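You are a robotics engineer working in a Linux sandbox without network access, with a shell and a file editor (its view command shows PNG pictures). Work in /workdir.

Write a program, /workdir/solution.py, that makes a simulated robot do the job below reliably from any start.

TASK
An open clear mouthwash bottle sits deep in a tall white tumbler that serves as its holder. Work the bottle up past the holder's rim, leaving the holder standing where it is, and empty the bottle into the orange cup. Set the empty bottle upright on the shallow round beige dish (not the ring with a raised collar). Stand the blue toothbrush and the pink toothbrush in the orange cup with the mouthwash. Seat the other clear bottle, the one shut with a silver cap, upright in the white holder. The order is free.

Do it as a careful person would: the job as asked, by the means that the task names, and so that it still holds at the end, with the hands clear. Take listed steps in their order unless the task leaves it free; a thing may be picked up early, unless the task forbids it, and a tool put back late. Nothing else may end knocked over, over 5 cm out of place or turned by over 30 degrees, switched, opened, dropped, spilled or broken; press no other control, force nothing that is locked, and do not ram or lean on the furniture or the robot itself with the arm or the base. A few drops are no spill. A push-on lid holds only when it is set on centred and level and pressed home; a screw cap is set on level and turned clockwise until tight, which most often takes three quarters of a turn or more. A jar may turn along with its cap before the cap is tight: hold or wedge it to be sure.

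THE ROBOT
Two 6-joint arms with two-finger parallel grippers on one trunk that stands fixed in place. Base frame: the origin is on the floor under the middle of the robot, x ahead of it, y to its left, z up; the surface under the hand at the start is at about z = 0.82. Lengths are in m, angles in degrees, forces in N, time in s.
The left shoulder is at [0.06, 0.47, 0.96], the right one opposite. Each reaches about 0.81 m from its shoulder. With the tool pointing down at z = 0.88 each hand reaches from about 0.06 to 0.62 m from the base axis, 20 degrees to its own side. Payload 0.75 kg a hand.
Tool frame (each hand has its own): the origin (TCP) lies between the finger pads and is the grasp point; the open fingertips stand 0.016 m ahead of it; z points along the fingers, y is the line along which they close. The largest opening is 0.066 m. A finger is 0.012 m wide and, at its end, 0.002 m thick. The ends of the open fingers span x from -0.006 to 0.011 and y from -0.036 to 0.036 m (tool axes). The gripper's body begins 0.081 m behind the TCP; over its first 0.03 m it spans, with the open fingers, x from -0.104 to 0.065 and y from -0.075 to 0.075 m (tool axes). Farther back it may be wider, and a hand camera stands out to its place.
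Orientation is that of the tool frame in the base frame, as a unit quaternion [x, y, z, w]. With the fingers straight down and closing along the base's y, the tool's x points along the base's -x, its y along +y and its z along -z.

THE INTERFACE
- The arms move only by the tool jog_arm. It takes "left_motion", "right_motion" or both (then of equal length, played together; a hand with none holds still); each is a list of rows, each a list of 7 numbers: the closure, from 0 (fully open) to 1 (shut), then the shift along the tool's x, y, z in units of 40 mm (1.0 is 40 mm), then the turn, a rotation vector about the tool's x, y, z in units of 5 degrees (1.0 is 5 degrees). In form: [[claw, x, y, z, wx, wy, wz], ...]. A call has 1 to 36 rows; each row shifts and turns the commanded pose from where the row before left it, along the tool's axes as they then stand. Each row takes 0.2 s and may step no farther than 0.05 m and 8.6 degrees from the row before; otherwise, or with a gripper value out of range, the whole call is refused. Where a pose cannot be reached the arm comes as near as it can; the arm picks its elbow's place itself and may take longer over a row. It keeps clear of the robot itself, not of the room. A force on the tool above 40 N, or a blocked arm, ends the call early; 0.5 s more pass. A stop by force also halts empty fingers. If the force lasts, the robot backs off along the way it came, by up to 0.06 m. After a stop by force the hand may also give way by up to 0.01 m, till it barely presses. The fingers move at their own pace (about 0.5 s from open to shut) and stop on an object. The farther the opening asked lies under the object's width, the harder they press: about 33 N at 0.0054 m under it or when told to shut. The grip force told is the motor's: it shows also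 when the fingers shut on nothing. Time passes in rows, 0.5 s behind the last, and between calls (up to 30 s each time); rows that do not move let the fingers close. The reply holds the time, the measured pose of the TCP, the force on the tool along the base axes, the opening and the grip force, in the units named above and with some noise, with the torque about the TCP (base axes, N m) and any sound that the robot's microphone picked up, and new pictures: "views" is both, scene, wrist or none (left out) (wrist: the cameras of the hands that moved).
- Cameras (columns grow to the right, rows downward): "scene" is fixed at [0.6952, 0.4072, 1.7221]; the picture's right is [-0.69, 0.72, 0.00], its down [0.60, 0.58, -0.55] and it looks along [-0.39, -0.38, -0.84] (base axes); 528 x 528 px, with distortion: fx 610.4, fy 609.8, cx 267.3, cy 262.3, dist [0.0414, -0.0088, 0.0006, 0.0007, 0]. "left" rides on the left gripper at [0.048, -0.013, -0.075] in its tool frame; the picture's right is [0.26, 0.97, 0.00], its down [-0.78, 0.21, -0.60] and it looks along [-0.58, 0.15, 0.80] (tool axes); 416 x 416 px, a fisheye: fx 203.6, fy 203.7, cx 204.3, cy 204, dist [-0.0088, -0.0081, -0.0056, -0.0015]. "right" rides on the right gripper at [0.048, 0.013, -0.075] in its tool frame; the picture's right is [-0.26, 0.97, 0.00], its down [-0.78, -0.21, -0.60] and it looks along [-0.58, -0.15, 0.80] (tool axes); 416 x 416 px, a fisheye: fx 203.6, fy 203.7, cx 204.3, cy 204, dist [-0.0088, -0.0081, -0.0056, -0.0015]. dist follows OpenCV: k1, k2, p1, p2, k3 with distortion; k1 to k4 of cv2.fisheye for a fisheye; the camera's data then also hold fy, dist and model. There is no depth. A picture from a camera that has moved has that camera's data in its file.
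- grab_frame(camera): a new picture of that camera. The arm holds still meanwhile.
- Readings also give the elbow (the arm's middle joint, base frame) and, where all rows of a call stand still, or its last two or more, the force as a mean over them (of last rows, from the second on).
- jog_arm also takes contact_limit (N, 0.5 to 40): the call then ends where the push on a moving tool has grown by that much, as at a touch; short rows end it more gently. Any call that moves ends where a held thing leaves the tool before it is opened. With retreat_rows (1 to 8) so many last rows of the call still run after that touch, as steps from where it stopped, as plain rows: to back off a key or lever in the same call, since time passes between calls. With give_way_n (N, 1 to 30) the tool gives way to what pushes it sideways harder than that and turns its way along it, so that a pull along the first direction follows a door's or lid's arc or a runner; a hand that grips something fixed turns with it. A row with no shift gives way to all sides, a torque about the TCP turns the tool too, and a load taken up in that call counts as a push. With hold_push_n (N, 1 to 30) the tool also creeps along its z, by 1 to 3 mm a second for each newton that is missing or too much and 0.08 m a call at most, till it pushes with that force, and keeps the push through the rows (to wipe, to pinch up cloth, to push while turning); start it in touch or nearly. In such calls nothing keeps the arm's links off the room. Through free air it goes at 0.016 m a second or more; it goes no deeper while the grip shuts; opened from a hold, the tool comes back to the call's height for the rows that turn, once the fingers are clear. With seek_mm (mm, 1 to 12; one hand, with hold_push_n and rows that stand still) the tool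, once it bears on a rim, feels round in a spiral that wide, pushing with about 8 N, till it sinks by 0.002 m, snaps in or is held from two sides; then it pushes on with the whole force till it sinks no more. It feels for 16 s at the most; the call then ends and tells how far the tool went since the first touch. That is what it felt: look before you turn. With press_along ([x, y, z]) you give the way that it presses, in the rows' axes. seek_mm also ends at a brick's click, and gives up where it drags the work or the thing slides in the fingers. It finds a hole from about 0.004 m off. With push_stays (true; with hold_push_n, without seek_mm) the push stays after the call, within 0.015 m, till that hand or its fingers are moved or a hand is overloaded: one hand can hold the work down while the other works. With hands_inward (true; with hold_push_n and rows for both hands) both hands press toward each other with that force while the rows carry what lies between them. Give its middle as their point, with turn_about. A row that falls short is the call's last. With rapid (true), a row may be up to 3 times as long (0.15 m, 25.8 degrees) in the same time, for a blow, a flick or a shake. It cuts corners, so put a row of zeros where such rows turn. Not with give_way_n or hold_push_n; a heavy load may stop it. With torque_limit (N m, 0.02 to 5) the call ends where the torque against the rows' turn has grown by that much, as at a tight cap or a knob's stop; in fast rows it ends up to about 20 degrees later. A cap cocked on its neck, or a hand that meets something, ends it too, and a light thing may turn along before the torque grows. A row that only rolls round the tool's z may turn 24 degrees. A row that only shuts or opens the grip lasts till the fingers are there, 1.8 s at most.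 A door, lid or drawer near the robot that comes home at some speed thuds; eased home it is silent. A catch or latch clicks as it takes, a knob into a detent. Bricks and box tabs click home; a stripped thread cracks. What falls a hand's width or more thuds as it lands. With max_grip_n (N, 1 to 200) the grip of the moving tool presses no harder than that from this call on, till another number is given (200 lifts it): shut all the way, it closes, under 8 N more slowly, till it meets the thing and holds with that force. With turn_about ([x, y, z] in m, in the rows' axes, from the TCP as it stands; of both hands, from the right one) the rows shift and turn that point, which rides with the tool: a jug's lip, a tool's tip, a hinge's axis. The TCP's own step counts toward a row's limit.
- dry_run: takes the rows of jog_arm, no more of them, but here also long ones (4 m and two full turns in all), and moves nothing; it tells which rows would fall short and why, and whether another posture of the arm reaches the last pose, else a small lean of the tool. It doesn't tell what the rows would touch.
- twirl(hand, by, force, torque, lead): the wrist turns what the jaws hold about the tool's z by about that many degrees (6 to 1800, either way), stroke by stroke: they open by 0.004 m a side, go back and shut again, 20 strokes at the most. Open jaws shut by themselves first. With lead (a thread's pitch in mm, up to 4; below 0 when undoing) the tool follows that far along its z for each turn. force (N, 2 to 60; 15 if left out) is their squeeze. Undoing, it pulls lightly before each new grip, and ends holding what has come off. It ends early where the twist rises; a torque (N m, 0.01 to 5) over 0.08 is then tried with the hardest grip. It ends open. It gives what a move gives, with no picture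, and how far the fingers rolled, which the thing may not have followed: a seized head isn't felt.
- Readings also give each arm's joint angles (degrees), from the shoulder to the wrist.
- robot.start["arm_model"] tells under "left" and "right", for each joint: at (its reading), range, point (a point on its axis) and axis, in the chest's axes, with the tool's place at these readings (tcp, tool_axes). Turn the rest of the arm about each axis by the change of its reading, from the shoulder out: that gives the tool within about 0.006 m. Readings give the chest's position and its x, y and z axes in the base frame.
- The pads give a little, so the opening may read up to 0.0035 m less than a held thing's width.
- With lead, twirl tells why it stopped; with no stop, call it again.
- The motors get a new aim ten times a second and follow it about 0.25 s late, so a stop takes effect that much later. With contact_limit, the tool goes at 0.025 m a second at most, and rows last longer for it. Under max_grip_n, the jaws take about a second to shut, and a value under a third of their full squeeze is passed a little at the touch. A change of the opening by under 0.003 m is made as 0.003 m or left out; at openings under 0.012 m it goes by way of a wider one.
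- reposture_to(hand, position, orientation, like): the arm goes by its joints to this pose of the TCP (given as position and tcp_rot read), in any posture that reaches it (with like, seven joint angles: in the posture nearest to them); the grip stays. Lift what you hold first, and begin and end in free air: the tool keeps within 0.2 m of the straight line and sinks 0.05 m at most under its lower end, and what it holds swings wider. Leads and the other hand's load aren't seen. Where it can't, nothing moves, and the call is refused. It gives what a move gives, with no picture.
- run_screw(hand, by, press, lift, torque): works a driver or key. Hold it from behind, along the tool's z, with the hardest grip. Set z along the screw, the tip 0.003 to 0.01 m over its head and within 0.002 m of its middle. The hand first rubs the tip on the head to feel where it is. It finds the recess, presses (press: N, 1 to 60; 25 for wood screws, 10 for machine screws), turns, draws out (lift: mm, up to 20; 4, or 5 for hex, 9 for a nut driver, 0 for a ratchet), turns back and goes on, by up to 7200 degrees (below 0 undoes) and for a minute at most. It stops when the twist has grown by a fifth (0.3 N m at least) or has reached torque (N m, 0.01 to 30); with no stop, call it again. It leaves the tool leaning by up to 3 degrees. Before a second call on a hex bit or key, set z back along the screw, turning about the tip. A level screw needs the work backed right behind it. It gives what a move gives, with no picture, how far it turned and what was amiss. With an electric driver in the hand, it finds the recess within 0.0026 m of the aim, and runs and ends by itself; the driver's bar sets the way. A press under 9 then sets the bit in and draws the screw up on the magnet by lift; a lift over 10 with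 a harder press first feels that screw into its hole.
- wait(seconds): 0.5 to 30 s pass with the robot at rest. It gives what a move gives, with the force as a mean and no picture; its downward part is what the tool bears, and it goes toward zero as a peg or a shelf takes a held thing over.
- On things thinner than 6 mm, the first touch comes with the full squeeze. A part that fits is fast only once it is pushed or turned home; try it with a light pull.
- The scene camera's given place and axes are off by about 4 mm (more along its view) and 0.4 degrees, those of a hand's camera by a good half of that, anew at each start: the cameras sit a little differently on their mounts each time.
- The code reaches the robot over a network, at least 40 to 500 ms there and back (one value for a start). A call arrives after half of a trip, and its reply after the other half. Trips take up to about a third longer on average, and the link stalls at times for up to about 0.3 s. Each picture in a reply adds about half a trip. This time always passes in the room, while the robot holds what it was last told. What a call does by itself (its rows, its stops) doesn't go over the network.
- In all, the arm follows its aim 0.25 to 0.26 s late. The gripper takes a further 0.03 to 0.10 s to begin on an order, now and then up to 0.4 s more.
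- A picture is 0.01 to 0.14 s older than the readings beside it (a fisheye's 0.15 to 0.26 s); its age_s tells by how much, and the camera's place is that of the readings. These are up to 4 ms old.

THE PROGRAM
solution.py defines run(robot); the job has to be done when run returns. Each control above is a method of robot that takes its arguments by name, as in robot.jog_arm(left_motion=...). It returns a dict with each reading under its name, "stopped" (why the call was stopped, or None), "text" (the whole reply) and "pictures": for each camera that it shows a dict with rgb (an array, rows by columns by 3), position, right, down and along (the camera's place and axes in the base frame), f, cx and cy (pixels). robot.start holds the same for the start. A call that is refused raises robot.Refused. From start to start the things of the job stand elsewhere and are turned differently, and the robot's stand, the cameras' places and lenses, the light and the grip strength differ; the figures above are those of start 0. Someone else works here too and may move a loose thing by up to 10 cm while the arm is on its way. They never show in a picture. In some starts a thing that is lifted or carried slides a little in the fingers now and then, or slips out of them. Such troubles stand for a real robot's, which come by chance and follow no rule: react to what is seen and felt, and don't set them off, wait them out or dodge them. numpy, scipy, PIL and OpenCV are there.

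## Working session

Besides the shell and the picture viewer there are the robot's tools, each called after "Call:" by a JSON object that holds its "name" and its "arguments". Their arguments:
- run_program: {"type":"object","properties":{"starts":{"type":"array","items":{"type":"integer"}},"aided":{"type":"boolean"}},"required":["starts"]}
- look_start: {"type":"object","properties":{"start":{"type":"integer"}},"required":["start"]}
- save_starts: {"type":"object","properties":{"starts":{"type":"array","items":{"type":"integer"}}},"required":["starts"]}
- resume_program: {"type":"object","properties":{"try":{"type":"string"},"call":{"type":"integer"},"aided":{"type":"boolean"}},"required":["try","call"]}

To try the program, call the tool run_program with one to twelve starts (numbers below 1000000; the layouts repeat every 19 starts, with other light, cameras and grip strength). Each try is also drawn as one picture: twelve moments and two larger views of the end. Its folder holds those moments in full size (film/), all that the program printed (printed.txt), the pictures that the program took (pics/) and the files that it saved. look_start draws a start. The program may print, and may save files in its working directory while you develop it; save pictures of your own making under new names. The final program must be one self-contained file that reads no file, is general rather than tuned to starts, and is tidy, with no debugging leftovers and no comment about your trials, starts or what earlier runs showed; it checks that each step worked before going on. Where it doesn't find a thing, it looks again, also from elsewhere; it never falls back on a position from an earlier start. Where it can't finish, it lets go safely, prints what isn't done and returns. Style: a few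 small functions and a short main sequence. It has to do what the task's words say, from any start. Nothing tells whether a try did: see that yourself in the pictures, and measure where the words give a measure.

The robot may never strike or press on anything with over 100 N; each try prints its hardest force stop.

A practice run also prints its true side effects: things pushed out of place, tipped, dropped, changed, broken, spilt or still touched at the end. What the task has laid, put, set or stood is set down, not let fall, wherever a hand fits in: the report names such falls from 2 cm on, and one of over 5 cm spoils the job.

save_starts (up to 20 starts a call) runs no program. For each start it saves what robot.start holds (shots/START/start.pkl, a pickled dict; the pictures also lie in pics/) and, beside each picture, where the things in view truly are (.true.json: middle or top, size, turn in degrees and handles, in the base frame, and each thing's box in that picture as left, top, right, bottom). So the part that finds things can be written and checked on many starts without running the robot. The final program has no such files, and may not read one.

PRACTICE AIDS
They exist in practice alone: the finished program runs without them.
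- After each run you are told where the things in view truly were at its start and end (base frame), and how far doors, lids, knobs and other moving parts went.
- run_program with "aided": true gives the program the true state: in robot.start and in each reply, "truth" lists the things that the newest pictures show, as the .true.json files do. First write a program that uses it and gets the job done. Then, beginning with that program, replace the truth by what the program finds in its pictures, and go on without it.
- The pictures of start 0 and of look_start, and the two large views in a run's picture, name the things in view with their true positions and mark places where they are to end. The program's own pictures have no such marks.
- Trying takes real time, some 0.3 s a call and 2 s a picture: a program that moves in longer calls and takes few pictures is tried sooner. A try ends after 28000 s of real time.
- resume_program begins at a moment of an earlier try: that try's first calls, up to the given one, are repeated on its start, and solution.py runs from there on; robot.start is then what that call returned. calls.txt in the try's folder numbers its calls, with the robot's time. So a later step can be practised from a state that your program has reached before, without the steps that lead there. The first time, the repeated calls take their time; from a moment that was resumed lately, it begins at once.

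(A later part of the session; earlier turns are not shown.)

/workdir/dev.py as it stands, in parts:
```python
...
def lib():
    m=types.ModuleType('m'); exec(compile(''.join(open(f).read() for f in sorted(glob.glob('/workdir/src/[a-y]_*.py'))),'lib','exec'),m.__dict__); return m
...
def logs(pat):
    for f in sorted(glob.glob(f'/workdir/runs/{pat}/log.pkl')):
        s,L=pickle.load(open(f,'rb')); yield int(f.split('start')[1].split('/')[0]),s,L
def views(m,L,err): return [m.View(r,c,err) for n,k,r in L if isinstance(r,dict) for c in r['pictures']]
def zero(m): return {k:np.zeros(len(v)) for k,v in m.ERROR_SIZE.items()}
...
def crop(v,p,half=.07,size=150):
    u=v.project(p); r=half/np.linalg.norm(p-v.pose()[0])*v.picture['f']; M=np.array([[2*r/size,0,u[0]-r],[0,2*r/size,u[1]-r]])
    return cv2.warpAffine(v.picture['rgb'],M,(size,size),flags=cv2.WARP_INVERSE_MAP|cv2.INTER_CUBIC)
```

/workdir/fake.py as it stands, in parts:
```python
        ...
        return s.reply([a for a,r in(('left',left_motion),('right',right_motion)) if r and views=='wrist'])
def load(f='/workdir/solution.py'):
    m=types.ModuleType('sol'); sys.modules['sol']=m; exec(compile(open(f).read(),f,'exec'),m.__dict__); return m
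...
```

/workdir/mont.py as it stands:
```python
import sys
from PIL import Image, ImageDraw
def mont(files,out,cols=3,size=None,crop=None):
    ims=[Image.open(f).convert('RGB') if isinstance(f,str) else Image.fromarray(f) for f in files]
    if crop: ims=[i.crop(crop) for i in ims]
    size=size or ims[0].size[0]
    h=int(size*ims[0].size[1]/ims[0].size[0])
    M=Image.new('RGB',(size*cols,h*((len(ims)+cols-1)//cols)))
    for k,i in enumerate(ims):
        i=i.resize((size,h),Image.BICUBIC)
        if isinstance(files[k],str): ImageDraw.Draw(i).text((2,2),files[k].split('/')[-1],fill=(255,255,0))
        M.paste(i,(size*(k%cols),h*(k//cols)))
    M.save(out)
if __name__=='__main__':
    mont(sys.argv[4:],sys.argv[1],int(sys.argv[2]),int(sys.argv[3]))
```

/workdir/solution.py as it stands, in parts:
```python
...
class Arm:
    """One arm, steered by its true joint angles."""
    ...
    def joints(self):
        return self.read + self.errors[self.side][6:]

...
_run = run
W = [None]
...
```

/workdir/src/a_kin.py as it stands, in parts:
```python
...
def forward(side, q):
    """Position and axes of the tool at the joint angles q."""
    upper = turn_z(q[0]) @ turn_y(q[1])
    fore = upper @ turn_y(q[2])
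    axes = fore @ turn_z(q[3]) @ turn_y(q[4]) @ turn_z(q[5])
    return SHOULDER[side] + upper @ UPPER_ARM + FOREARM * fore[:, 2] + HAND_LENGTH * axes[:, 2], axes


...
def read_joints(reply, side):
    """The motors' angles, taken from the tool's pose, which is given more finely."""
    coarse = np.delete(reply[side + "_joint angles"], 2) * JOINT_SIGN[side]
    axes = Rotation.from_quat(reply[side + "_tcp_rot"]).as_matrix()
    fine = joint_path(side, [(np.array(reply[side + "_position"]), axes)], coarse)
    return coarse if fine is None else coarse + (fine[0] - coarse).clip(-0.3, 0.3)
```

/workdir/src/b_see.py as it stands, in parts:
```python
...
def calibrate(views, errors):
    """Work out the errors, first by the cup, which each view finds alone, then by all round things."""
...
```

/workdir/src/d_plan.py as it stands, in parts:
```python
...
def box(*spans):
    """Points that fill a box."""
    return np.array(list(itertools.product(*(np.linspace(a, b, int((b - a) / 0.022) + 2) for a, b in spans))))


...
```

Call:
{"name": "run_program", "arguments": {"starts": [0], "aided": true}}

```text
start 0: the program ran to its end; ended at 377 s after 215 calls; force stops 0; side effects: toothbrush pink is still touched; picture: runs/008_start0/film.png
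truly, at the start (base frame, m): mouthwash bottle middle [0.37, -0.07, 0.894], turned 90.0 degrees; bleed cup middle [0.374, 0.047, 0.865], turned 179.0 degrees; soil pipe dust cap middle [0.458, -0.213, 0.828], turned 97.0 degrees; toothbrush middle [0.314, 0.257, 0.825], turned 162.0 degrees; bleed cup top [0.374, 0.047, 0.824], turned 179.0 degrees; toothbrush middle [0.414, 0.257, 0.825], turned 161.0 degrees; face toner bottle middle [0.281, -0.327, 0.881], turned 124.0 degrees; tumbler top [0.37, -0.07, 0.825], turned 90.0 degrees; lid middle [0.281, -0.327, 0.938], turned 124.0 degrees; toothbrush tumbler middle [0.37, -0.07, 0.869], turned 90.0 degrees; screwdriver switch middle [0.573, -0.16, 0.862], slid to 0.0 (shut 0.0, open 0.014); flush valve flapper middle [0.565, 0.027, 0.835], turned 120.0 degrees; lid middle [0.47, -0.34, 0.828], turned 90.0 degrees; cordless screwdriver middle [0.571, -0.23, 0.837], turned 90.0 degrees
truly, at the end (base frame, m): mouthwash bottle middle [0.464, -0.208, 0.893], turned 72.0 degrees; bleed cup middle [0.374, 0.047, 0.865], turned 179.0 degrees; soil pipe dust cap middle [0.458, -0.213, 0.828], turned 97.0 degrees; toothbrush middle [0.358, 0.032, 0.887], turned -44.0 degrees; toothbrush middle [0.415, 0.258, 1.041], turned 8.0 degrees; face toner bottle middle [0.371, -0.07, 0.886], turned 143.0 degrees; battery pack middle [0.58, 0.35, 0.851], turned 90.0 degrees; toilet floor flange middle [0.585, 0.2, 0.84], turned 90.0 degrees; battery pack middle [0.67, 0.3, 0.851], turned 90.0 degrees; detail scrubbing brush middle [0.551, -0.48, 0.827], turned 95.0 degrees; lid middle [0.47, -0.34, 0.828], turned 90.0 degrees; lid middle [0.371, -0.07, 0.943], turned 143.0 degrees; new tap cartridge middle [0.63, -0.46,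 0.848], turned 90.0 degrees; flush valve flapper middle [0.565, 0.027, 0.835], turned 120.0 degrees; copper press joint middle [0.65, 0.09, 0.833], turned -90.0 degrees; cistern fill nozzle middle [0.61, -0.57, 0.841], turned 90.0 degrees
truly, parts that move: screwdriver switch slides from 0 (shut) to 14 (open) mm: 0 at the start, 0 to 0 on the way, 0 at the end; hose clip band slides from -37 (shut) to 37 (open) mm: 0 at the start, 0 to 0 on the way, 0 at the end; moisture meter switch slides from 0 (shut) to 14 (open) mm: 0 at the start, 0 to 0 on the way, 0 at the end; silicone dispenser plunger slides from 0 (shut) to 16 (open) mm: -0 at the start, -0 to -0 on the way, -0 at the end
32 r holder [1.8 1.  0.5] s1.00
38 r holder [-0.  -0.4  0.7] s0.93
45 grip 1 0.0216 32.7 [-1.5 -0.4  1.8]
57 r dish [1.4 2.6 1.4] s0.75
63 r dish [-0.3 -0.3 -1.4] s0.78
68 grip 0 0.066 0.1 [ 0.7 -0.5  4.9]
78 r capped [ 1.5 -0.8 -2.4] s0.89
84 r capped [ 0.9  0.4 -1.8] s0.70
88 grip 1 0.0271 33.3 [0.7 0.2 0.7]
97 r holder [-0.1  0.7  0.2] s0.69
103 r holder [ 0.  -0.2  0.3] s0.69
108 grip 0 0.0656 0.1 [-0.5  0.9 -1.6]
114 l cup [-0.7 -0.1 -0.2] s1.00
127 grip 1 0.0458 32.9 [-0.3  0.1 -2.7]
159 grip 0 0.066 0.1 [ 2.1  1.3 -0.4]
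177 grip 1 0.0081 32.7 [ 0.9 -0.9  3.3]
186 l cup [-1.6 -0.9  0.4] s0.28
193 grip 0.65 0.0231 0.1 [ 0.8 -0.2  8. ]
211 grip 1 0.0081 32.6 [ 2.4 -1.3  3.6]
^^^^^^^^^^^^^^^^^^
  File "solution.py", line 803, in stand_brush
    arm.travel(q)
    ~~~~~~~~~~^^^
  File "solution.py", line 443, in travel
    self.note(self.robot.reposture_to(
              ~~~~~~~~~~~~~~~~~~~~~~~^
        hand=self.side, position=position.tolist(), orientation=Rotation.from_matrix(axes).as_quat().tolist(),
        ^^^^^^^^^^^^^^^^^^^^^^^^^^^^^^^^^^^^^^^^^^^^^^^^^^^^^^^^^^^^^^^^^^^^^^^^^^^^^^^^^^^^^^^^^^^^^^^^^^^^^^
        like=np.insert(asked * JOINT_SIGN[self.side], 2, 0).tolist()))
        ^^^^^^^^^^^^^^^^^^^^^^^^^^^^^^^^^^^^^^^^^^^^^^^^^^^^^^^^^^^^^
  File "solution.py", line 842, in call
    r = getattr(self._r, name)(**k)
           ~~~~~~~~~~~~^^
Refused: it found no way there; nothing moved
```

View /workdir/runs/008_start0/film.png

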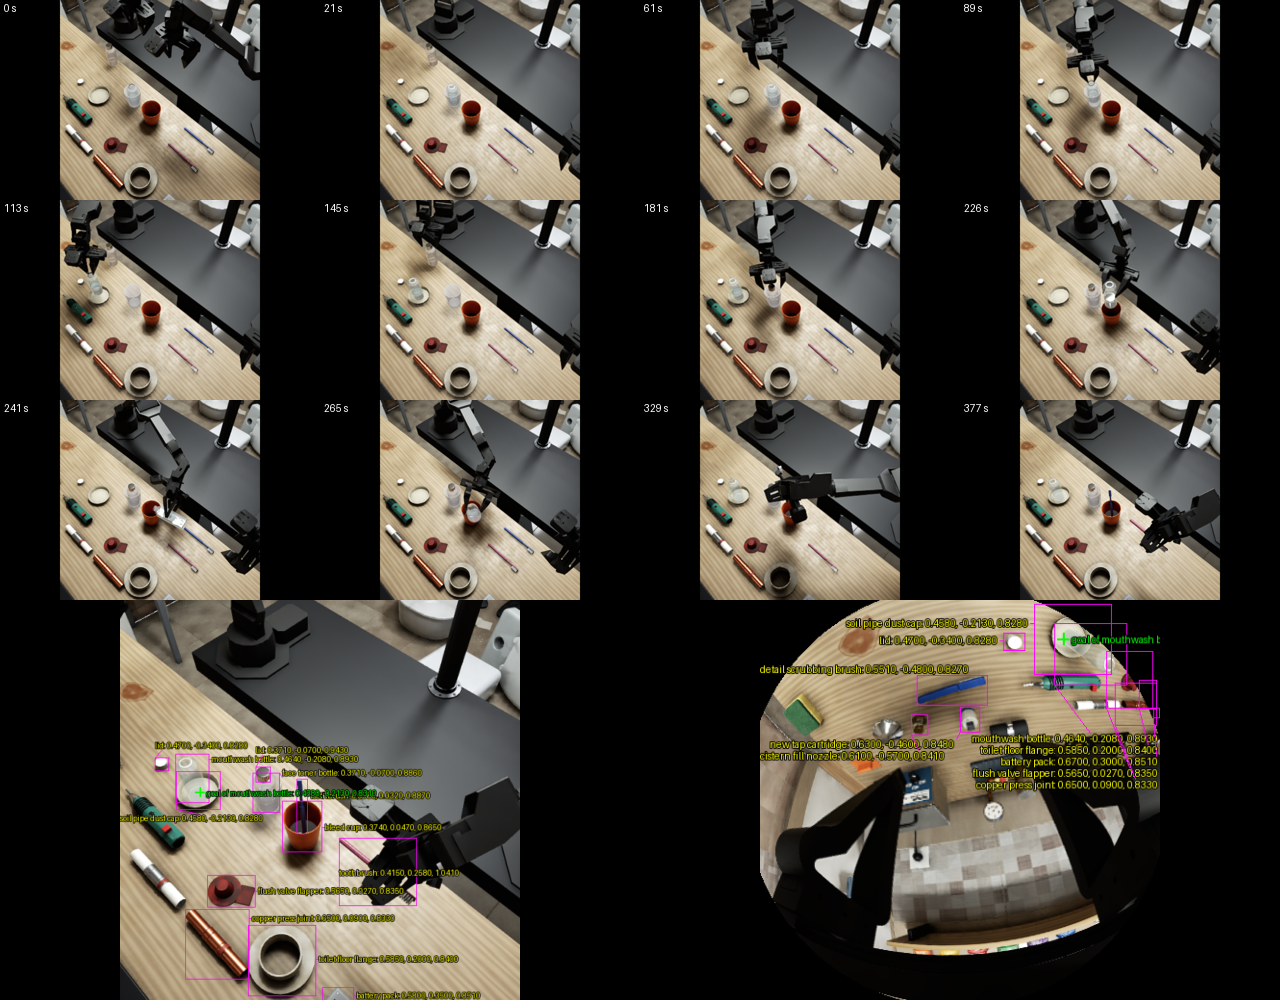

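```bash
cd /workdir; cat > tl.py <<'E'
"""truth log: tl.py run name-substring [from to]"""
import sys,pickle,glob,numpy as np
s,L=pickle.load(open(glob.glob(f'/workdir/runs/{sys.argv[1]}*/log.pkl')[0],'rb')); last={}
a,b=(int(sys.argv[3]),int(sys.argv[4])) if len(sys.argv)>3 else (0,9999)
for i,(n,k,r) in enumerate(L,1):
    if not isinstance(r,dict) or not a<=i<=b: continue
    for t in r.get('truth',[]):
        if any(w in t['name'] for w in sys.argv[2].split(',')) and 'centre' in t and 'size' in t:
            d={k:v for k,v in t.items() if k not in('name','size','box','boxes','yaw','foot_top_z','pixels')}; key=t['name']+str(t.get('colour',''))
            if str(d) not in last.setdefault(key,[])[-2:]: print(i,t['name'],*d.values()); last[key].append(str(d))
E
python - <<'E'
import pickle
s,L=pickle.load(open('/workdir/runs/008_start0/log.pkl','rb'))
print([t for t in L[140][2]['truth'] if 'mouthw' in t['name'] or 'bleed' in t['name']])
print({k for n,_,r in L if isinstance(r,dict) for k in r})
E
python tl.py 008 mouthw
```

```text
[{'name': 'mouthwash bottle', 'centre': [0.374, 0.131, 0.948], 'size': [0.048, 0.048, 0.138], 'yaw': -1.0, 'tilt': 103, 'foot_top_z': [0.903, 0.993]}, {'name': 'bleed cup', 'centre': [0.374, 0.047, 0.865], 'size': [0.08, 0.078, 0.09], 'yaw': 179.0, 'tilt': 0, 'foot_top_z': [0.82, 0.91]}]
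{"left joints allow a turn about the tool's z of", 'right_tcp_rot', 'left_position', 'truth', 'stopped', 'right_mean force', 'text', 'left_width', 'pictures', 'right_grip_force', 'chest axes', 'right_position', 't', 'taken', 'left_joint angles', 'left_mean force', 'chest position', 'left_tcp_rot', "right joints allow a turn about the tool's z of", 'right_torque', 'left_force', 'left_grip_force', 'right_width', 'right_joint angles', 'left_elbow', 'right_force', 'left_torque', 'right_elbow'}
1 mouthwash bottle [0.37, -0.07, 0.894] 0
45 mouthwash bottle [0.371, -0.068, 0.894] 1
47 mouthwash bottle [0.371, -0.068, 0.922] 1
48 mouthwash bottle [0.371, -0.067, 0.923] 1
49 mouthwash bottle [0.37, -0.069, 1.038] 1
51 mouthwash bottle [0.456, -0.212, 1.037] 1
53 mouthwash bottle [0.457, -0.213, 1.037] 1
54 mouthwash bottle [0.458, -0.213, 1.037] 1
55 mouthwash bottle [0.459, -0.213, 1.037] 1
56 mouthwash bottle [0.457, -0.213, 1.037] 1
58 mouthwash bottle [0.462, -0.209, 0.934] 1
59 mouthwash bottle [0.46, -0.21, 0.929] 2
60 mouthwash bottle [0.459, -0.211, 0.927] 2
61 mouthwash bottle [0.458, -0.211, 0.927] 2
62 mouthwash bottle [0.459, -0.211, 0.929] 2
64 mouthwash bottle [0.462, -0.209, 0.912] 1
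65 mouthwash bottle [0.461, -0.211, 0.909] 1
66 mouthwash bottle [0.462, -0.211, 0.898] 1
67 mouthwash bottle [0.462, -0.211, 0.897] 1
68 mouthwash bottle [0.462, -0.212, 0.893] 0
127 mouthwash bottle [0.461, -0.21, 0.893] 0
129 mouthwash bottle [0.458, -0.211, 1.045] 1
130 mouthwash bottle [0.379, 0.048, 1.03] 0
131 mouthwash bottle [0.379, 0.051, 1.031] 0
132 mouthwash bottle [0.379, 0.053, 1.03] 0
133 mouthwash bottle [0.344, 0.123, 0.94] 58
134 mouthwash bottle [0.345, 0.124, 0.94] 58
135 mouthwash bottle [0.348, 0.129, 0.941] 69
136 mouthwash bottle [0.348, 0.13, 0.941] 69
137 mouthwash bottle [0.355, 0.134, 0.941] 80
138 mouthwash bottle [0.355, 0.134, 0.942] 80
139 mouthwash bottle [0.363, 0.136, 0.944] 91
141 mouthwash bottle [0.374, 0.131, 0.948] 103
142 mouthwash bottle [0.374, 0.13, 0.949] 104
143 mouthwash bottle [0.389, 0.119, 0.965] 119
144 mouthwash bottle [0.389, 0.118, 0.965] 119
145 mouthwash bottle [0.408, 0.094, 0.981] 137
146 mouthwash bottle [0.408, 0.094, 0.982] 137
148 mouthwash bottle [0.408, 0.094, 0.982] 138
149 mouthwash bottle [0.408, 0.093, 0.983] 138
152 mouthwash bottle [0.408, 0.093, 0.984] 138
153 mouthwash bottle [0.356, 0.131, 0.94] 80
154 mouthwash bottle [0.373, 0.063, 1.018] 4
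155 mouthwash bottle [0.462, -0.207, 0.92] 1
156 mouthwash bottle [0.462, -0.209, 0.916] 1
157 mouthwash bottle [0.463, -0.209, 0.894] 0
158 mouthwash bottle [0.463, -0.208, 0.894] 0
159 mouthwash bottle [0.464, -0.208, 0.893] 0
```

```bash
cd /workdir; python - <<'E'
from mont import mont
import pickle
s,L=pickle.load(open('/workdir/runs/008_start0/log.pkl','rb'))
print([(i,list(r['pictures'])) for i,(n,k,r) in enumerate(L,1) if isinstance(r,dict) and r['pictures'] and i>28].__repr__().replace("'","").replace(' ',''))
from PIL import Image, ImageDraw
import numpy as np
def P(i,c):
    im=Image.fromarray(L[i-1][2]['pictures'][c]['rgb']); ImageDraw.Draw(im).text((5,5),str(i),fill=(255,255,0)); return np.array(im)[:260,40:376] if c!='scene' else np.array(im)[150:410,100:436]
I=[i for i,(n,k,r) in enumerate(L,1) if isinstance(r,dict) and 'right' in r['pictures'] and 30<i<132]
mont([P(i,'right') for i in I],'v/a.png',6,300)
E
```

```text
[(32,[right]),(38,[right]),(44,[right]),(46,[right]),(48,[right]),(50,[right]),(57,[right]),(63,[right]),(67,[right]),(70,[right]),(72,[right]),(78,[right]),(84,[right]),(87,[right]),(89,[right]),(91,[right]),(93,[right]),(97,[right]),(103,[right]),(107,[right]),(110,[right]),(112,[right]),(114,[left]),(116,[right]),(120,[right]),(126,[right]),(128,[right]),(133,[scene,right]),(134,[left]),(135,[scene,right]),(136,[left]),(137,[scene,right]),(138,[left]),(139,[scene,right]),(140,[left]),(141,[scene,right]),(142,[left]),(143,[scene,right]),(144,[left]),(145,[scene,right]),(146,[left]),(148,[scene,right]),(149,[left]),(151,[scene,right]),(152,[left]),(158,[right]),(161,[right]),(165,[left]),(171,[left]),(176,[left]),(179,[left]),(186,[left]),(190,[left]),(192,[scene,left]),(194,[scene,left]),(197,[left]),(199,[left]),(203,[left]),(210,[left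]),(213,[left])]
```

View /workdir/v/a.png

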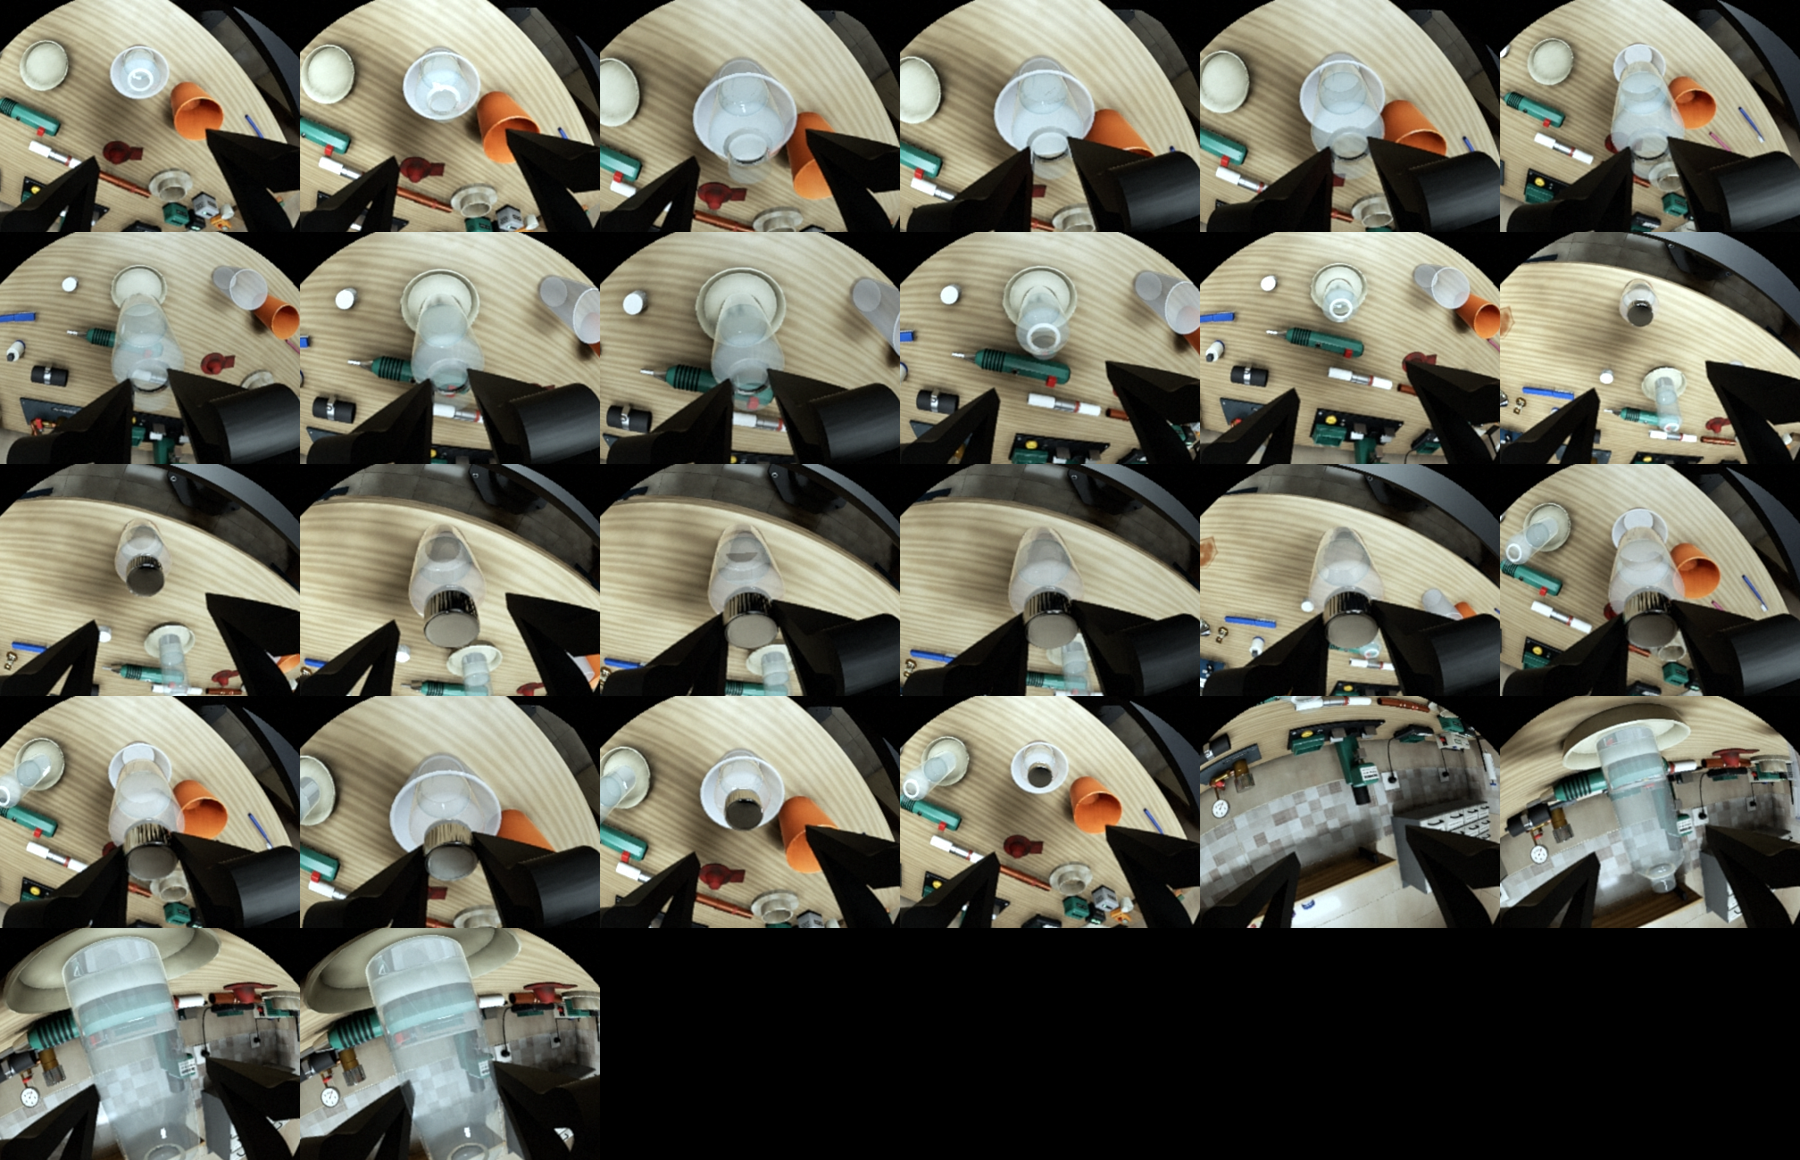

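```bash
cd /workdir; cat > pv.py <<'E'
"""pv.py run out cols size item... ; item = 133r / 133s / 133l, optional :x0,y0,x1,y1"""
import sys,pickle,glob,numpy as np
from mont import mont
from PIL import Image, ImageDraw
s,L=pickle.load(open(glob.glob(f'/workdir/runs/{sys.argv[1]}*/log.pkl')[0],'rb')); ims=[]; size=int(sys.argv[4]); box={}
for it in sys.argv[5:]:
    k,*b=it.split(':'); c={'r':'right','l':'left','s':'scene'}[k[-1]]
    if b: box[c]=tuple(map(int,b[0].split(',')))
    im=Image.fromarray(L[int(k[:-1])-1][2]['pictures'][c]['rgb'])
    if c in box: im=im.crop(box[c])
    im=im.resize((size,size),Image.BICUBIC); ImageDraw.Draw(im).text((5,5),k,fill=(255,255,0)); ims.append(np.array(im))
mont(ims,sys.argv[2],int(sys.argv[3]),size)
E
python pv.py 008 v/a.png 6 280 133s:190,230,350,390 137s 139s 141s 143s 151s 134l:130,10,310,190 138l 140l 142l 144l 152l 133r:60,0,360,300 137r 139r 141r 143r 151r 158r 161r 176l:60,0,360,300 179l 186l 190l 192l 194l 197l 192s 194s 199l
```

```text
(no output)
```

View /workdir/v/a.png

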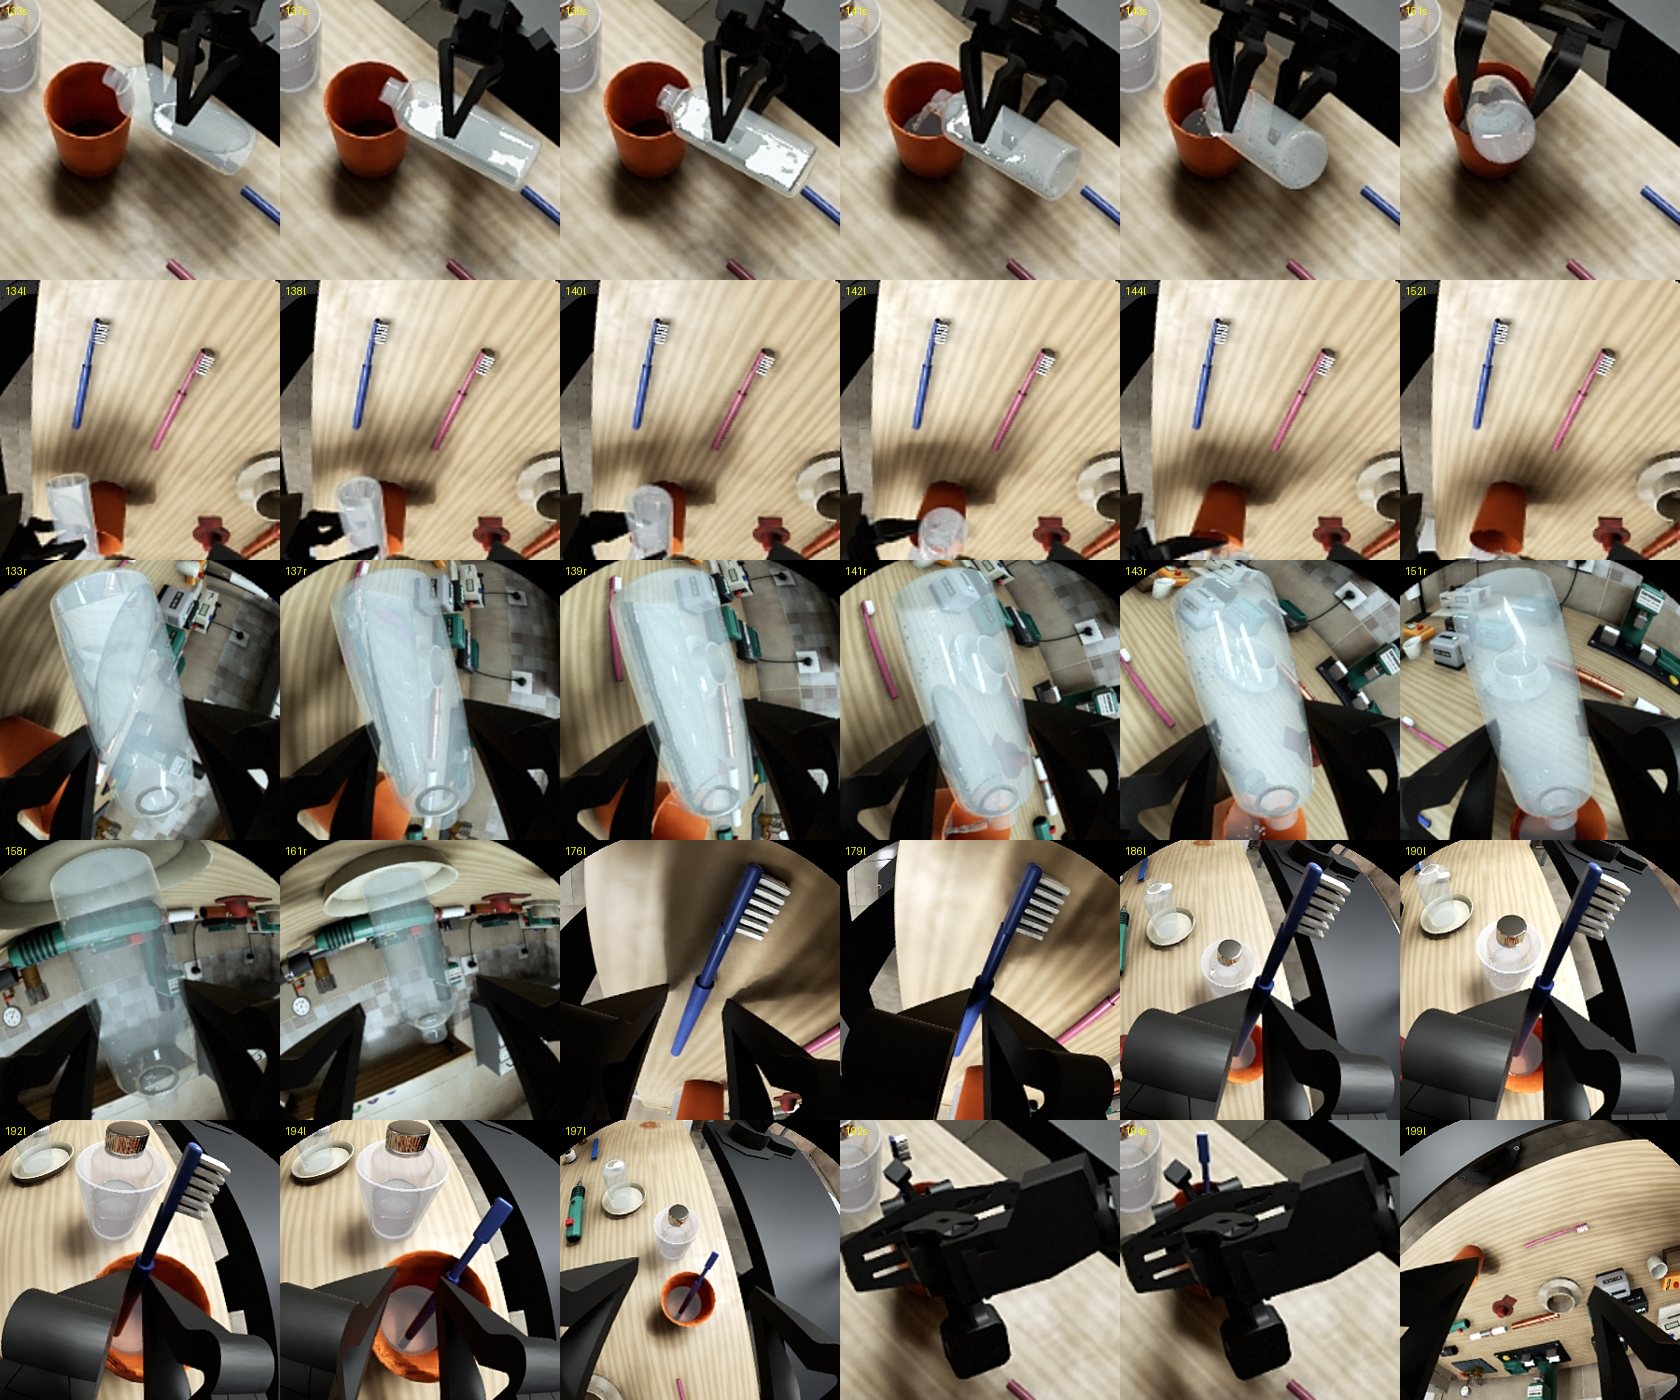

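```bash
cd /workdir; cat > t4.py <<'E'
from dev import *; import sys
m=lib()
for n,s,L in logs(sys.argv[1]):
    err=zero(m); k=[i for i,(a,b,r) in enumerate(L) if isinstance(r,dict) and r['pictures']][10]; V=views(m,L[:k+1],err); m.calibrate(V,err); print(err['right'][6:],err['left'][6:])
    pickle.dump(err,open(f'v/err{n}.pkl','wb'))
    for i,(a,b,r) in enumerate(L,1):
        if not isinstance(r,dict) or 'right_width' not in r or not .04<r['right_width']<.05: continue
        t=[t for t in r['truth'] if 'mouthw' in t['name'] and 'size' in t]
        if not t: continue
        q=m.read_joints(r,'right')+err['right'][6:]; p,R=m.forward('right',q); c=p+R@(m.MOUTH-.069*m.BOTTLE_AXIS); d=np.array(t[0]['centre'])-c
        print(i,q.round(),'true-model',(d*1000).round(),'tool',(R.T@d*1000).round(),'tilt',t[0]['tilt'],round(np.degrees(np.arccos((R@m.BOTTLE_AXIS)[2]))),'mouth z',round((p+R@m.MOUTH)[2],3))
E
python t4.py '008*'
```

```text
[ 1.18  0.01  0.09 -3.07  0.23  3.38] [-0.9   0.4  -0.9   2.75  1.89  2.18]
127 [ 40.  22. 136.  20. -59.  -8.] true-model [ 6.  4. -0.] tool [-1.  1.  7.] tilt 0 0 mouth z 0.962
128 [ 40.  22. 136.  20. -59.  -7.] true-model [ 6.  4. -0.] tool [-1.  1.  7.] tilt 0 0 mouth z 0.962
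129 [ 40.  -5. 131.  35. -30. -28.] true-model [5. 5. 0.] tool [-1.  2.  7.] tilt 1 1 mouth z 1.114
130 [ 73.  26.  89.  83. -51. -66.] true-model [ 6.  5. -0.] tool [-1.  3.  7.] tilt 0 0 mouth z 1.099
131 [ 73.  26.  88.  83. -50. -66.] true-model [ 6.  5. -0.] tool [-1.  2.  7.] tilt 0 0 mouth z 1.1
132 [ 73.  27.  88.  82. -50. -66.] true-model [ 6.  6. -1.] tool [-1.  3.  8.] tilt 0 0 mouth z 1.1
133 [ 77.  42.  70. 104. -50. -22.] true-model [ 6.  3. -3.] tool [0. 0. 7.] tilt 58 58 mouth z 0.979
134 [ 77.  42.  70. 104. -50. -22.] true-model [ 7.  4. -3.] tool [0. 1. 8.] tilt 58 58 mouth z 0.979
135 [ 77.  43.  66. 109. -50. -15.] true-model [ 7.  2. -3.] tool [-1.  0.  8.] tilt 69 69 mouth z 0.968
136 [ 77.  43.  66. 109. -50. -15.] true-model [ 7.  3. -3.] tool [0. 0. 8.] tilt 69 70 mouth z 0.968
137 [ 76.  44.  64. 110. -49.  -4.] true-model [ 7.  3. -4.] tool [ 0. -0.  8.] tilt 80 80 mouth z 0.957
138 [ 76.  45.  64. 110. -50.  -4.] true-model [ 6.  3. -3.] tool [-0.  0.  8.] tilt 80 80 mouth z 0.957
139 [ 76.  45.  62. 111. -49.   6.] true-model [ 6.  3. -4.] tool [ 0. -0.  8.] tilt 91 91 mouth z 0.947
140 [ 76.  45.  62. 111. -49.   6.] true-model [ 6.  3. -4.] tool [ 0. -0.  8.] tilt 91 91 mouth z 0.947
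141 [ 74.  45.  62. 112. -49.  20.] true-model [ 6.  3. -5.] tool [ 0. -2.  8.] tilt 103 103 mouth z 0.937
142 [ 74.  45.  62. 112. -49.  20.] true-model [ 5.  3. -5.] tool [ 0. -1.  8.] tilt 104 104 mouth z 0.937
143 [ 73.  42.  64. 113. -47.  38.] true-model [ 6.  4. -5.] tool [-0. -2.  8.] tilt 119 119 mouth z 0.936
144 [ 73.  42.  65. 112. -47.  39.] true-model [ 6.  3. -6.] tool [-1. -2.  8.] tilt 119 120 mouth z 0.936
145 [ 70.  38.  70. 111. -45.  67.] true-model [ 5.  4. -5.] tool [-1. -2.  8.] tilt 137 138 mouth z 0.935
146 [ 70.  38.  70. 111. -44.  66.] true-model [ 5.  4. -5.] tool [-1. -2.  8.] tilt 137 138 mouth z 0.936
147 [ 70.  37.  70. 111. -45.  67.] true-model [ 5.  4. -5.] tool [-1. -3.  8.] tilt 137 138 mouth z 0.936
148 [ 70.  37.  70. 111. -45.  67.] true-model [ 5.  4. -6.] tool [-1. -3.  8.] tilt 138 138 mouth z 0.937
149 [ 70.  37.  70. 111. -45.  67.] true-model [ 5.  4. -5.] tool [-1. -2.  7.] tilt 138 138 mouth z 0.937
150 [ 70.  37.  70. 111. -45.  67.] true-model [ 5.  4. -6.] tool [-2. -2.  8.] tilt 138 138 mouth z 0.938
151 [ 70.  37.  70. 111. -44.  67.] true-model [ 5.  4. -6.] tool [-2. -2.  8.] tilt 138 138 mouth z 0.938
152 [ 70.  37.  70. 111. -44.  67.] true-model [ 5.  4. -5.] tool [-1. -2.  7.] tilt 138 138 mouth z 0.938
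153 [ 76.  44.  64. 109. -50.  -3.] true-model [ 6.  3. -4.] tool [ 0. -1.  8.] tilt 80 80 mouth z 0.956
154 [ 74.  29.  87.  84. -50. -63.] true-model [ 6.  5. -1.] tool [-0.  2.  8.] tilt 4 4 mouth z 1.088
155 [ 40.  17. 136.  19. -55.  -9.] true-model [6. 5. 1.] tool [-2.  2.  8.] tilt 1 0 mouth z 0.988
156 [ 40.  17. 136.  21. -55.  -9.] true-model [6. 4. 0.] tool [-1.  1.  7.] tilt 1 0 mouth z 0.985
157 [ 40.  22. 136.  20. -59.  -8.] true-model [7. 3. 1.] tool [-2.  1.  7.] tilt 0 0 mouth z 0.962
158 [ 40.  22. 136.  20. -59.  -8.] true-model [7. 4. 0.] tool [-2.  1.  7.] tilt 0 0 mouth z 0.963
```

```bash
cd /workdir; cat > replay.py <<'E'
"""Re-run a try's own solution.py on its logged replies."""
import sys,pickle,glob,os,numpy as np,fake
class End(BaseException): pass
class Replay:
    Refused=fake.Refused
    def __init__(s,d): s.start,s.L=pickle.load(open(d+'/log.pkl','rb')); s.i=0
    def __getattr__(s,name):
        def call(**k):
            if s.i>=len(s.L) or s.L[s.i][0]!=name: raise End()
            r=s.L[s.i][2]; s.i+=1
            if isinstance(r,str): raise fake.Refused(r)
            return r
        return call
def replay(d,hook=None,src=None):
    m=fake.load(src or d+'/solution.py'); R=Replay(d); m.W[0]=type('w',(),{'log':property(lambda _:[0]*R.i)})(); rec=[]
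    m.print=lambda *a:None
    note=m.Arm.note
    def n(self,r):
        note(self,r)
        if hasattr(self,'aim'): rec.append(dict(i=R.i,side=self.side,aim=self.aim.copy(),lead=self.lead.copy(),trim=self.trim.copy(),q=self.joints.copy(),w=self.width,c=self.closure,call=R.L[R.i-1][0]))
    m.Arm.note=n
    if hook: hook(m,R)
    try: m._run(R)
    except (End,fake.Refused,m.Trouble): pass
    return m,R,rec
E
cat > t5.py <<'E'
from replay import *; np.set_printoptions(precision=2,suppress=True,linewidth=200)
m,R,rec=replay(glob.glob('runs/008*')[0]); pickle.dump(rec,open('v/rec.pkl','wb')); prev=None
for r in rec:
    if r['side']=='right' and (115<=r['i']<=146 or 49<=r['i']<=66 or 153<=r['i']<=157) and (prev is None or abs(r['aim']-prev).max()>.01 or 52<r['i']<57):
        print(r['i'],r['aim'].round(),'miss',(r['q']-r['aim'])[:5],'lag',(r['q']-r['aim']-r['lead']-r['trim'])[:5],'lead',r['lead'][1:3],((m.forward('right',r['q'])[0]-m.forward('right',r['aim'])[0])*1000).round())
    prev=r['aim']
E
python t5.py; sed -n 1,60p ana1.py | grep -n -A12 "def grav"
```

```text
49 [52. 21. 52. -0. 91.  0.] miss [-0.04 -0.23 -0.59  0.11  0.81] lag [-0.1   0.71  0.48  0.05  0.11] lead [ 0.76 -0.36] [-1. -2.  5.]
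51 [33. 13. 65. -0. 87.  0.] miss [ 0.24 -0.29 -0.08  0.01  0.32] lag [ 0.18  2.17  0.27 -0.05  0.11] lead [-0.76  0.36] [-2.  1.  3.]
53 [33. 13. 65. -0. 87.  0.] miss [ 0.01 -0.37  0.09  0.01  0.12] lag [ 0.12  1.83  0.42 -0.04  0.14] lead [-0.76  0.36] [-1. -1.  2.]
54 [33. 13. 65. -0. 87.  0.] miss [-0.01 -0.39  0.11 -0.04 -0.09] lag [ 0.1   1.51  0.52 -0.08  0.02] lead [-0.76  0.36] [-1. -1.  3.]
55 [33. 13. 65. -0. 87.  0.] miss [-0.01 -0.43  0.18 -0.04 -0.34] lag [ 0.09  1.16  0.67 -0.12 -0.3 ] lead [-0.76  0.36] [-0. -0.  3.]
56 [33. 13. 65. -0. 87.  0.] miss [ 0.   -0.37  0.1   0.09  0.25] lag [ 0.1   0.87  0.73 -0.02  0.02] lead [-0.76  0.36] [-2. -1.  2.]
58 [33. 12. 85. -0. 68.  0.] miss [ 0.    0.8  -0.83  0.06  0.5 ] lag [-0.06  0.52 -0.19 -0.05  0.27] lead [0.76 0.36] [ 2.  1. -2.]
64 [33. 13. 89.  0. 63.  0.] miss [-0.02 -0.03 -0.44  0.11  0.09] lag [-0.03  0.91  0.2   0.25  0.  ] lead [0.76 0.36] [1. 1. 3.]
66 [33. 14. 91. -0. 60. -0.] miss [ 0.01 -0.52 -0.25 -0.29  0.14] lag [-0.02  0.39  0.04 -0.06  0.13] lead [0.76 0.36] [ 1. -0.  6.]
115 [ 44. -18. 138.  50. -28. -43.] miss [-0.07 -0.64 -0.23  0.41  0.67] lag [ 0.05  1.37 -0.23  0.29  0.87] lead [-0.76  0.36] [-1.  0.  4.]
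117 [ 44.  14. 148.  24. -64.  -7.] miss [-0.22 -0.73 -0.14 -0.29  0.69] lag [-0.1  -0.24  0.18 -0.02  0.9 ] lead [0.76 0.04] [1. 1. 4.]
121 [ 40.  21. 136.  20. -59.  -7.] miss [ 0.83  0.37  0.05  1.46 -0.11] lag [0.55 0.14 0.56 1.05 0.16] lead [ 0.76 -0.36] [-3.  1. -3.]
129 [ 40.  -5. 130.  35. -30. -29.] miss [ 0.01 -0.38  0.81 -0.47 -0.53] lag [ 0.04  2.08  1.01 -0.81 -0.2 ] lead [-0.76 -0.36] [-2. -2. -1.]
130 [ 73.  27.  88.  82. -50. -66.] miss [ 0.   -0.45  0.67  0.6  -0.64] lag [-0.13  0.49  0.87  0.27  0.18] lead [ 0.76 -0.36] [ 0. -5. -1.]
133 [ 77.  42.  70. 105. -50. -22.] miss [ 0.12  0.35 -0.12 -0.39  0.2 ] lag [ 0.16  0.67  0.88  0.11 -0.09] lead [ 0.76 -0.36] [-1.  2. -2.]
135 [ 77.  43.  66. 110. -50. -15.] miss [ 0.17  0.34 -0.09 -0.48  0.21] lag [0.21 0.65 0.91 0.03 0.03] lead [ 0.76 -0.36] [-1.  2. -2.]
137 [ 76.  44.  64. 110. -50.  -4.] miss [ 0.08  0.47 -0.34 -0.08  0.27] lag [ 0.12  0.78  0.66  0.42 -0.02] lead [ 0.76 -0.36] [-1.  2. -3.]
139 [ 76.  45.  63. 111. -49.   6.] miss [ 0.04  0.62 -0.69  0.17  0.18] lag [ 0.08  0.96  0.31  0.67 -0.1 ] lead [ 0.73 -0.36] [-0.  3. -3.]
141 [ 74.  43.  63. 112. -49.  20.] miss [ 0.01  1.33 -0.44  0.13  0.21] lag [ 0.05  3.17 -0.12  0.63 -0.07] lead [-0.76  0.32] [ -0.   2. -12.]
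143 [ 73.  41.  65. 113. -48.  39.] miss [ 0.03  1.16 -0.29  0.    0.15] lag [ 0.07  3.   -0.01  0.51 -0.14] lead [-0.76  0.36] [ -0.   2. -11.]
145 [ 70.  36.  70. 112. -45.  67.] miss [ 0.09  1.31 -0.47 -0.63  0.16] lag [ 0.13  3.14 -0.19  0.28 -0.12] lead [-0.76  0.36] [  0.   3. -10.]
153 [ 74.  28.  87.  84. -50. -63.] miss [  2.08  16.33 -22.31  25.75   0.6 ] lag [  2.12  18.16 -22.03  26.66   0.32] lead [-0.76  0.36] [-16.  65. -87.]
155 [ 40.  17. 136.  21. -55.  -9.] miss [-0.28 -0.37 -0.12 -1.2   0.24] lag [-0.24 -0.06  0.16 -0.3   0.44] lead [0.76 0.36] [1. 2. 3.]
157 [ 40.  22. 136.  20. -59.  -7.] miss [ 0.17  0.52 -0.43  0.39 -0.17] lag [-0.01  0.53  0.47  0.33  0.22] lead [ 0.76 -0.36] [ 1.  1. -2.]
6:def grav(side,q):
7-    ax,pt,p,R=frames(side,q); s,e,w=pt[1],pt[2],pt[3]
8-    M=[(1,.793,s+.69*(e-s)),(2,.322,e+.35*(w-e)),(3,.415,e+.84*(w-e)),(4,.115,w+R[:,2]*.045),(5,.85,w+R@[-.012,0,.115])]
9-    return np.array([sum(np.cross(c-pt[j],[0,0,-9.81*m])@ax[j] for k,m,c in M if k>=j) for j in range(6)])
10-def load(run,st):
11-    s,L=pickle.load(open(f'runs/{run}/log.pkl','rb')); objs=objects(st); D=[]
12-    for side,qs,r in L:
13-        pic=r['pictures'].get(side)
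14-        if pic is None: continue
15-        F=fit(pic,objs,search=8)
16-        if F is None or len(F['O'])<2 or np.median(abs(F['res']))>.3: continue
17-        p,R=pose(r,side); q=ik(side,p,R,Q(r,side))
18-        D.append(dict(side=side,q=q,dq=qs[-1]-qs[-2],F=F,pic=pic,p=p,R=R,tau=grav(side,q),cp=R.T@(pic['position']-p),cR=R.T@camR(pic)))
```

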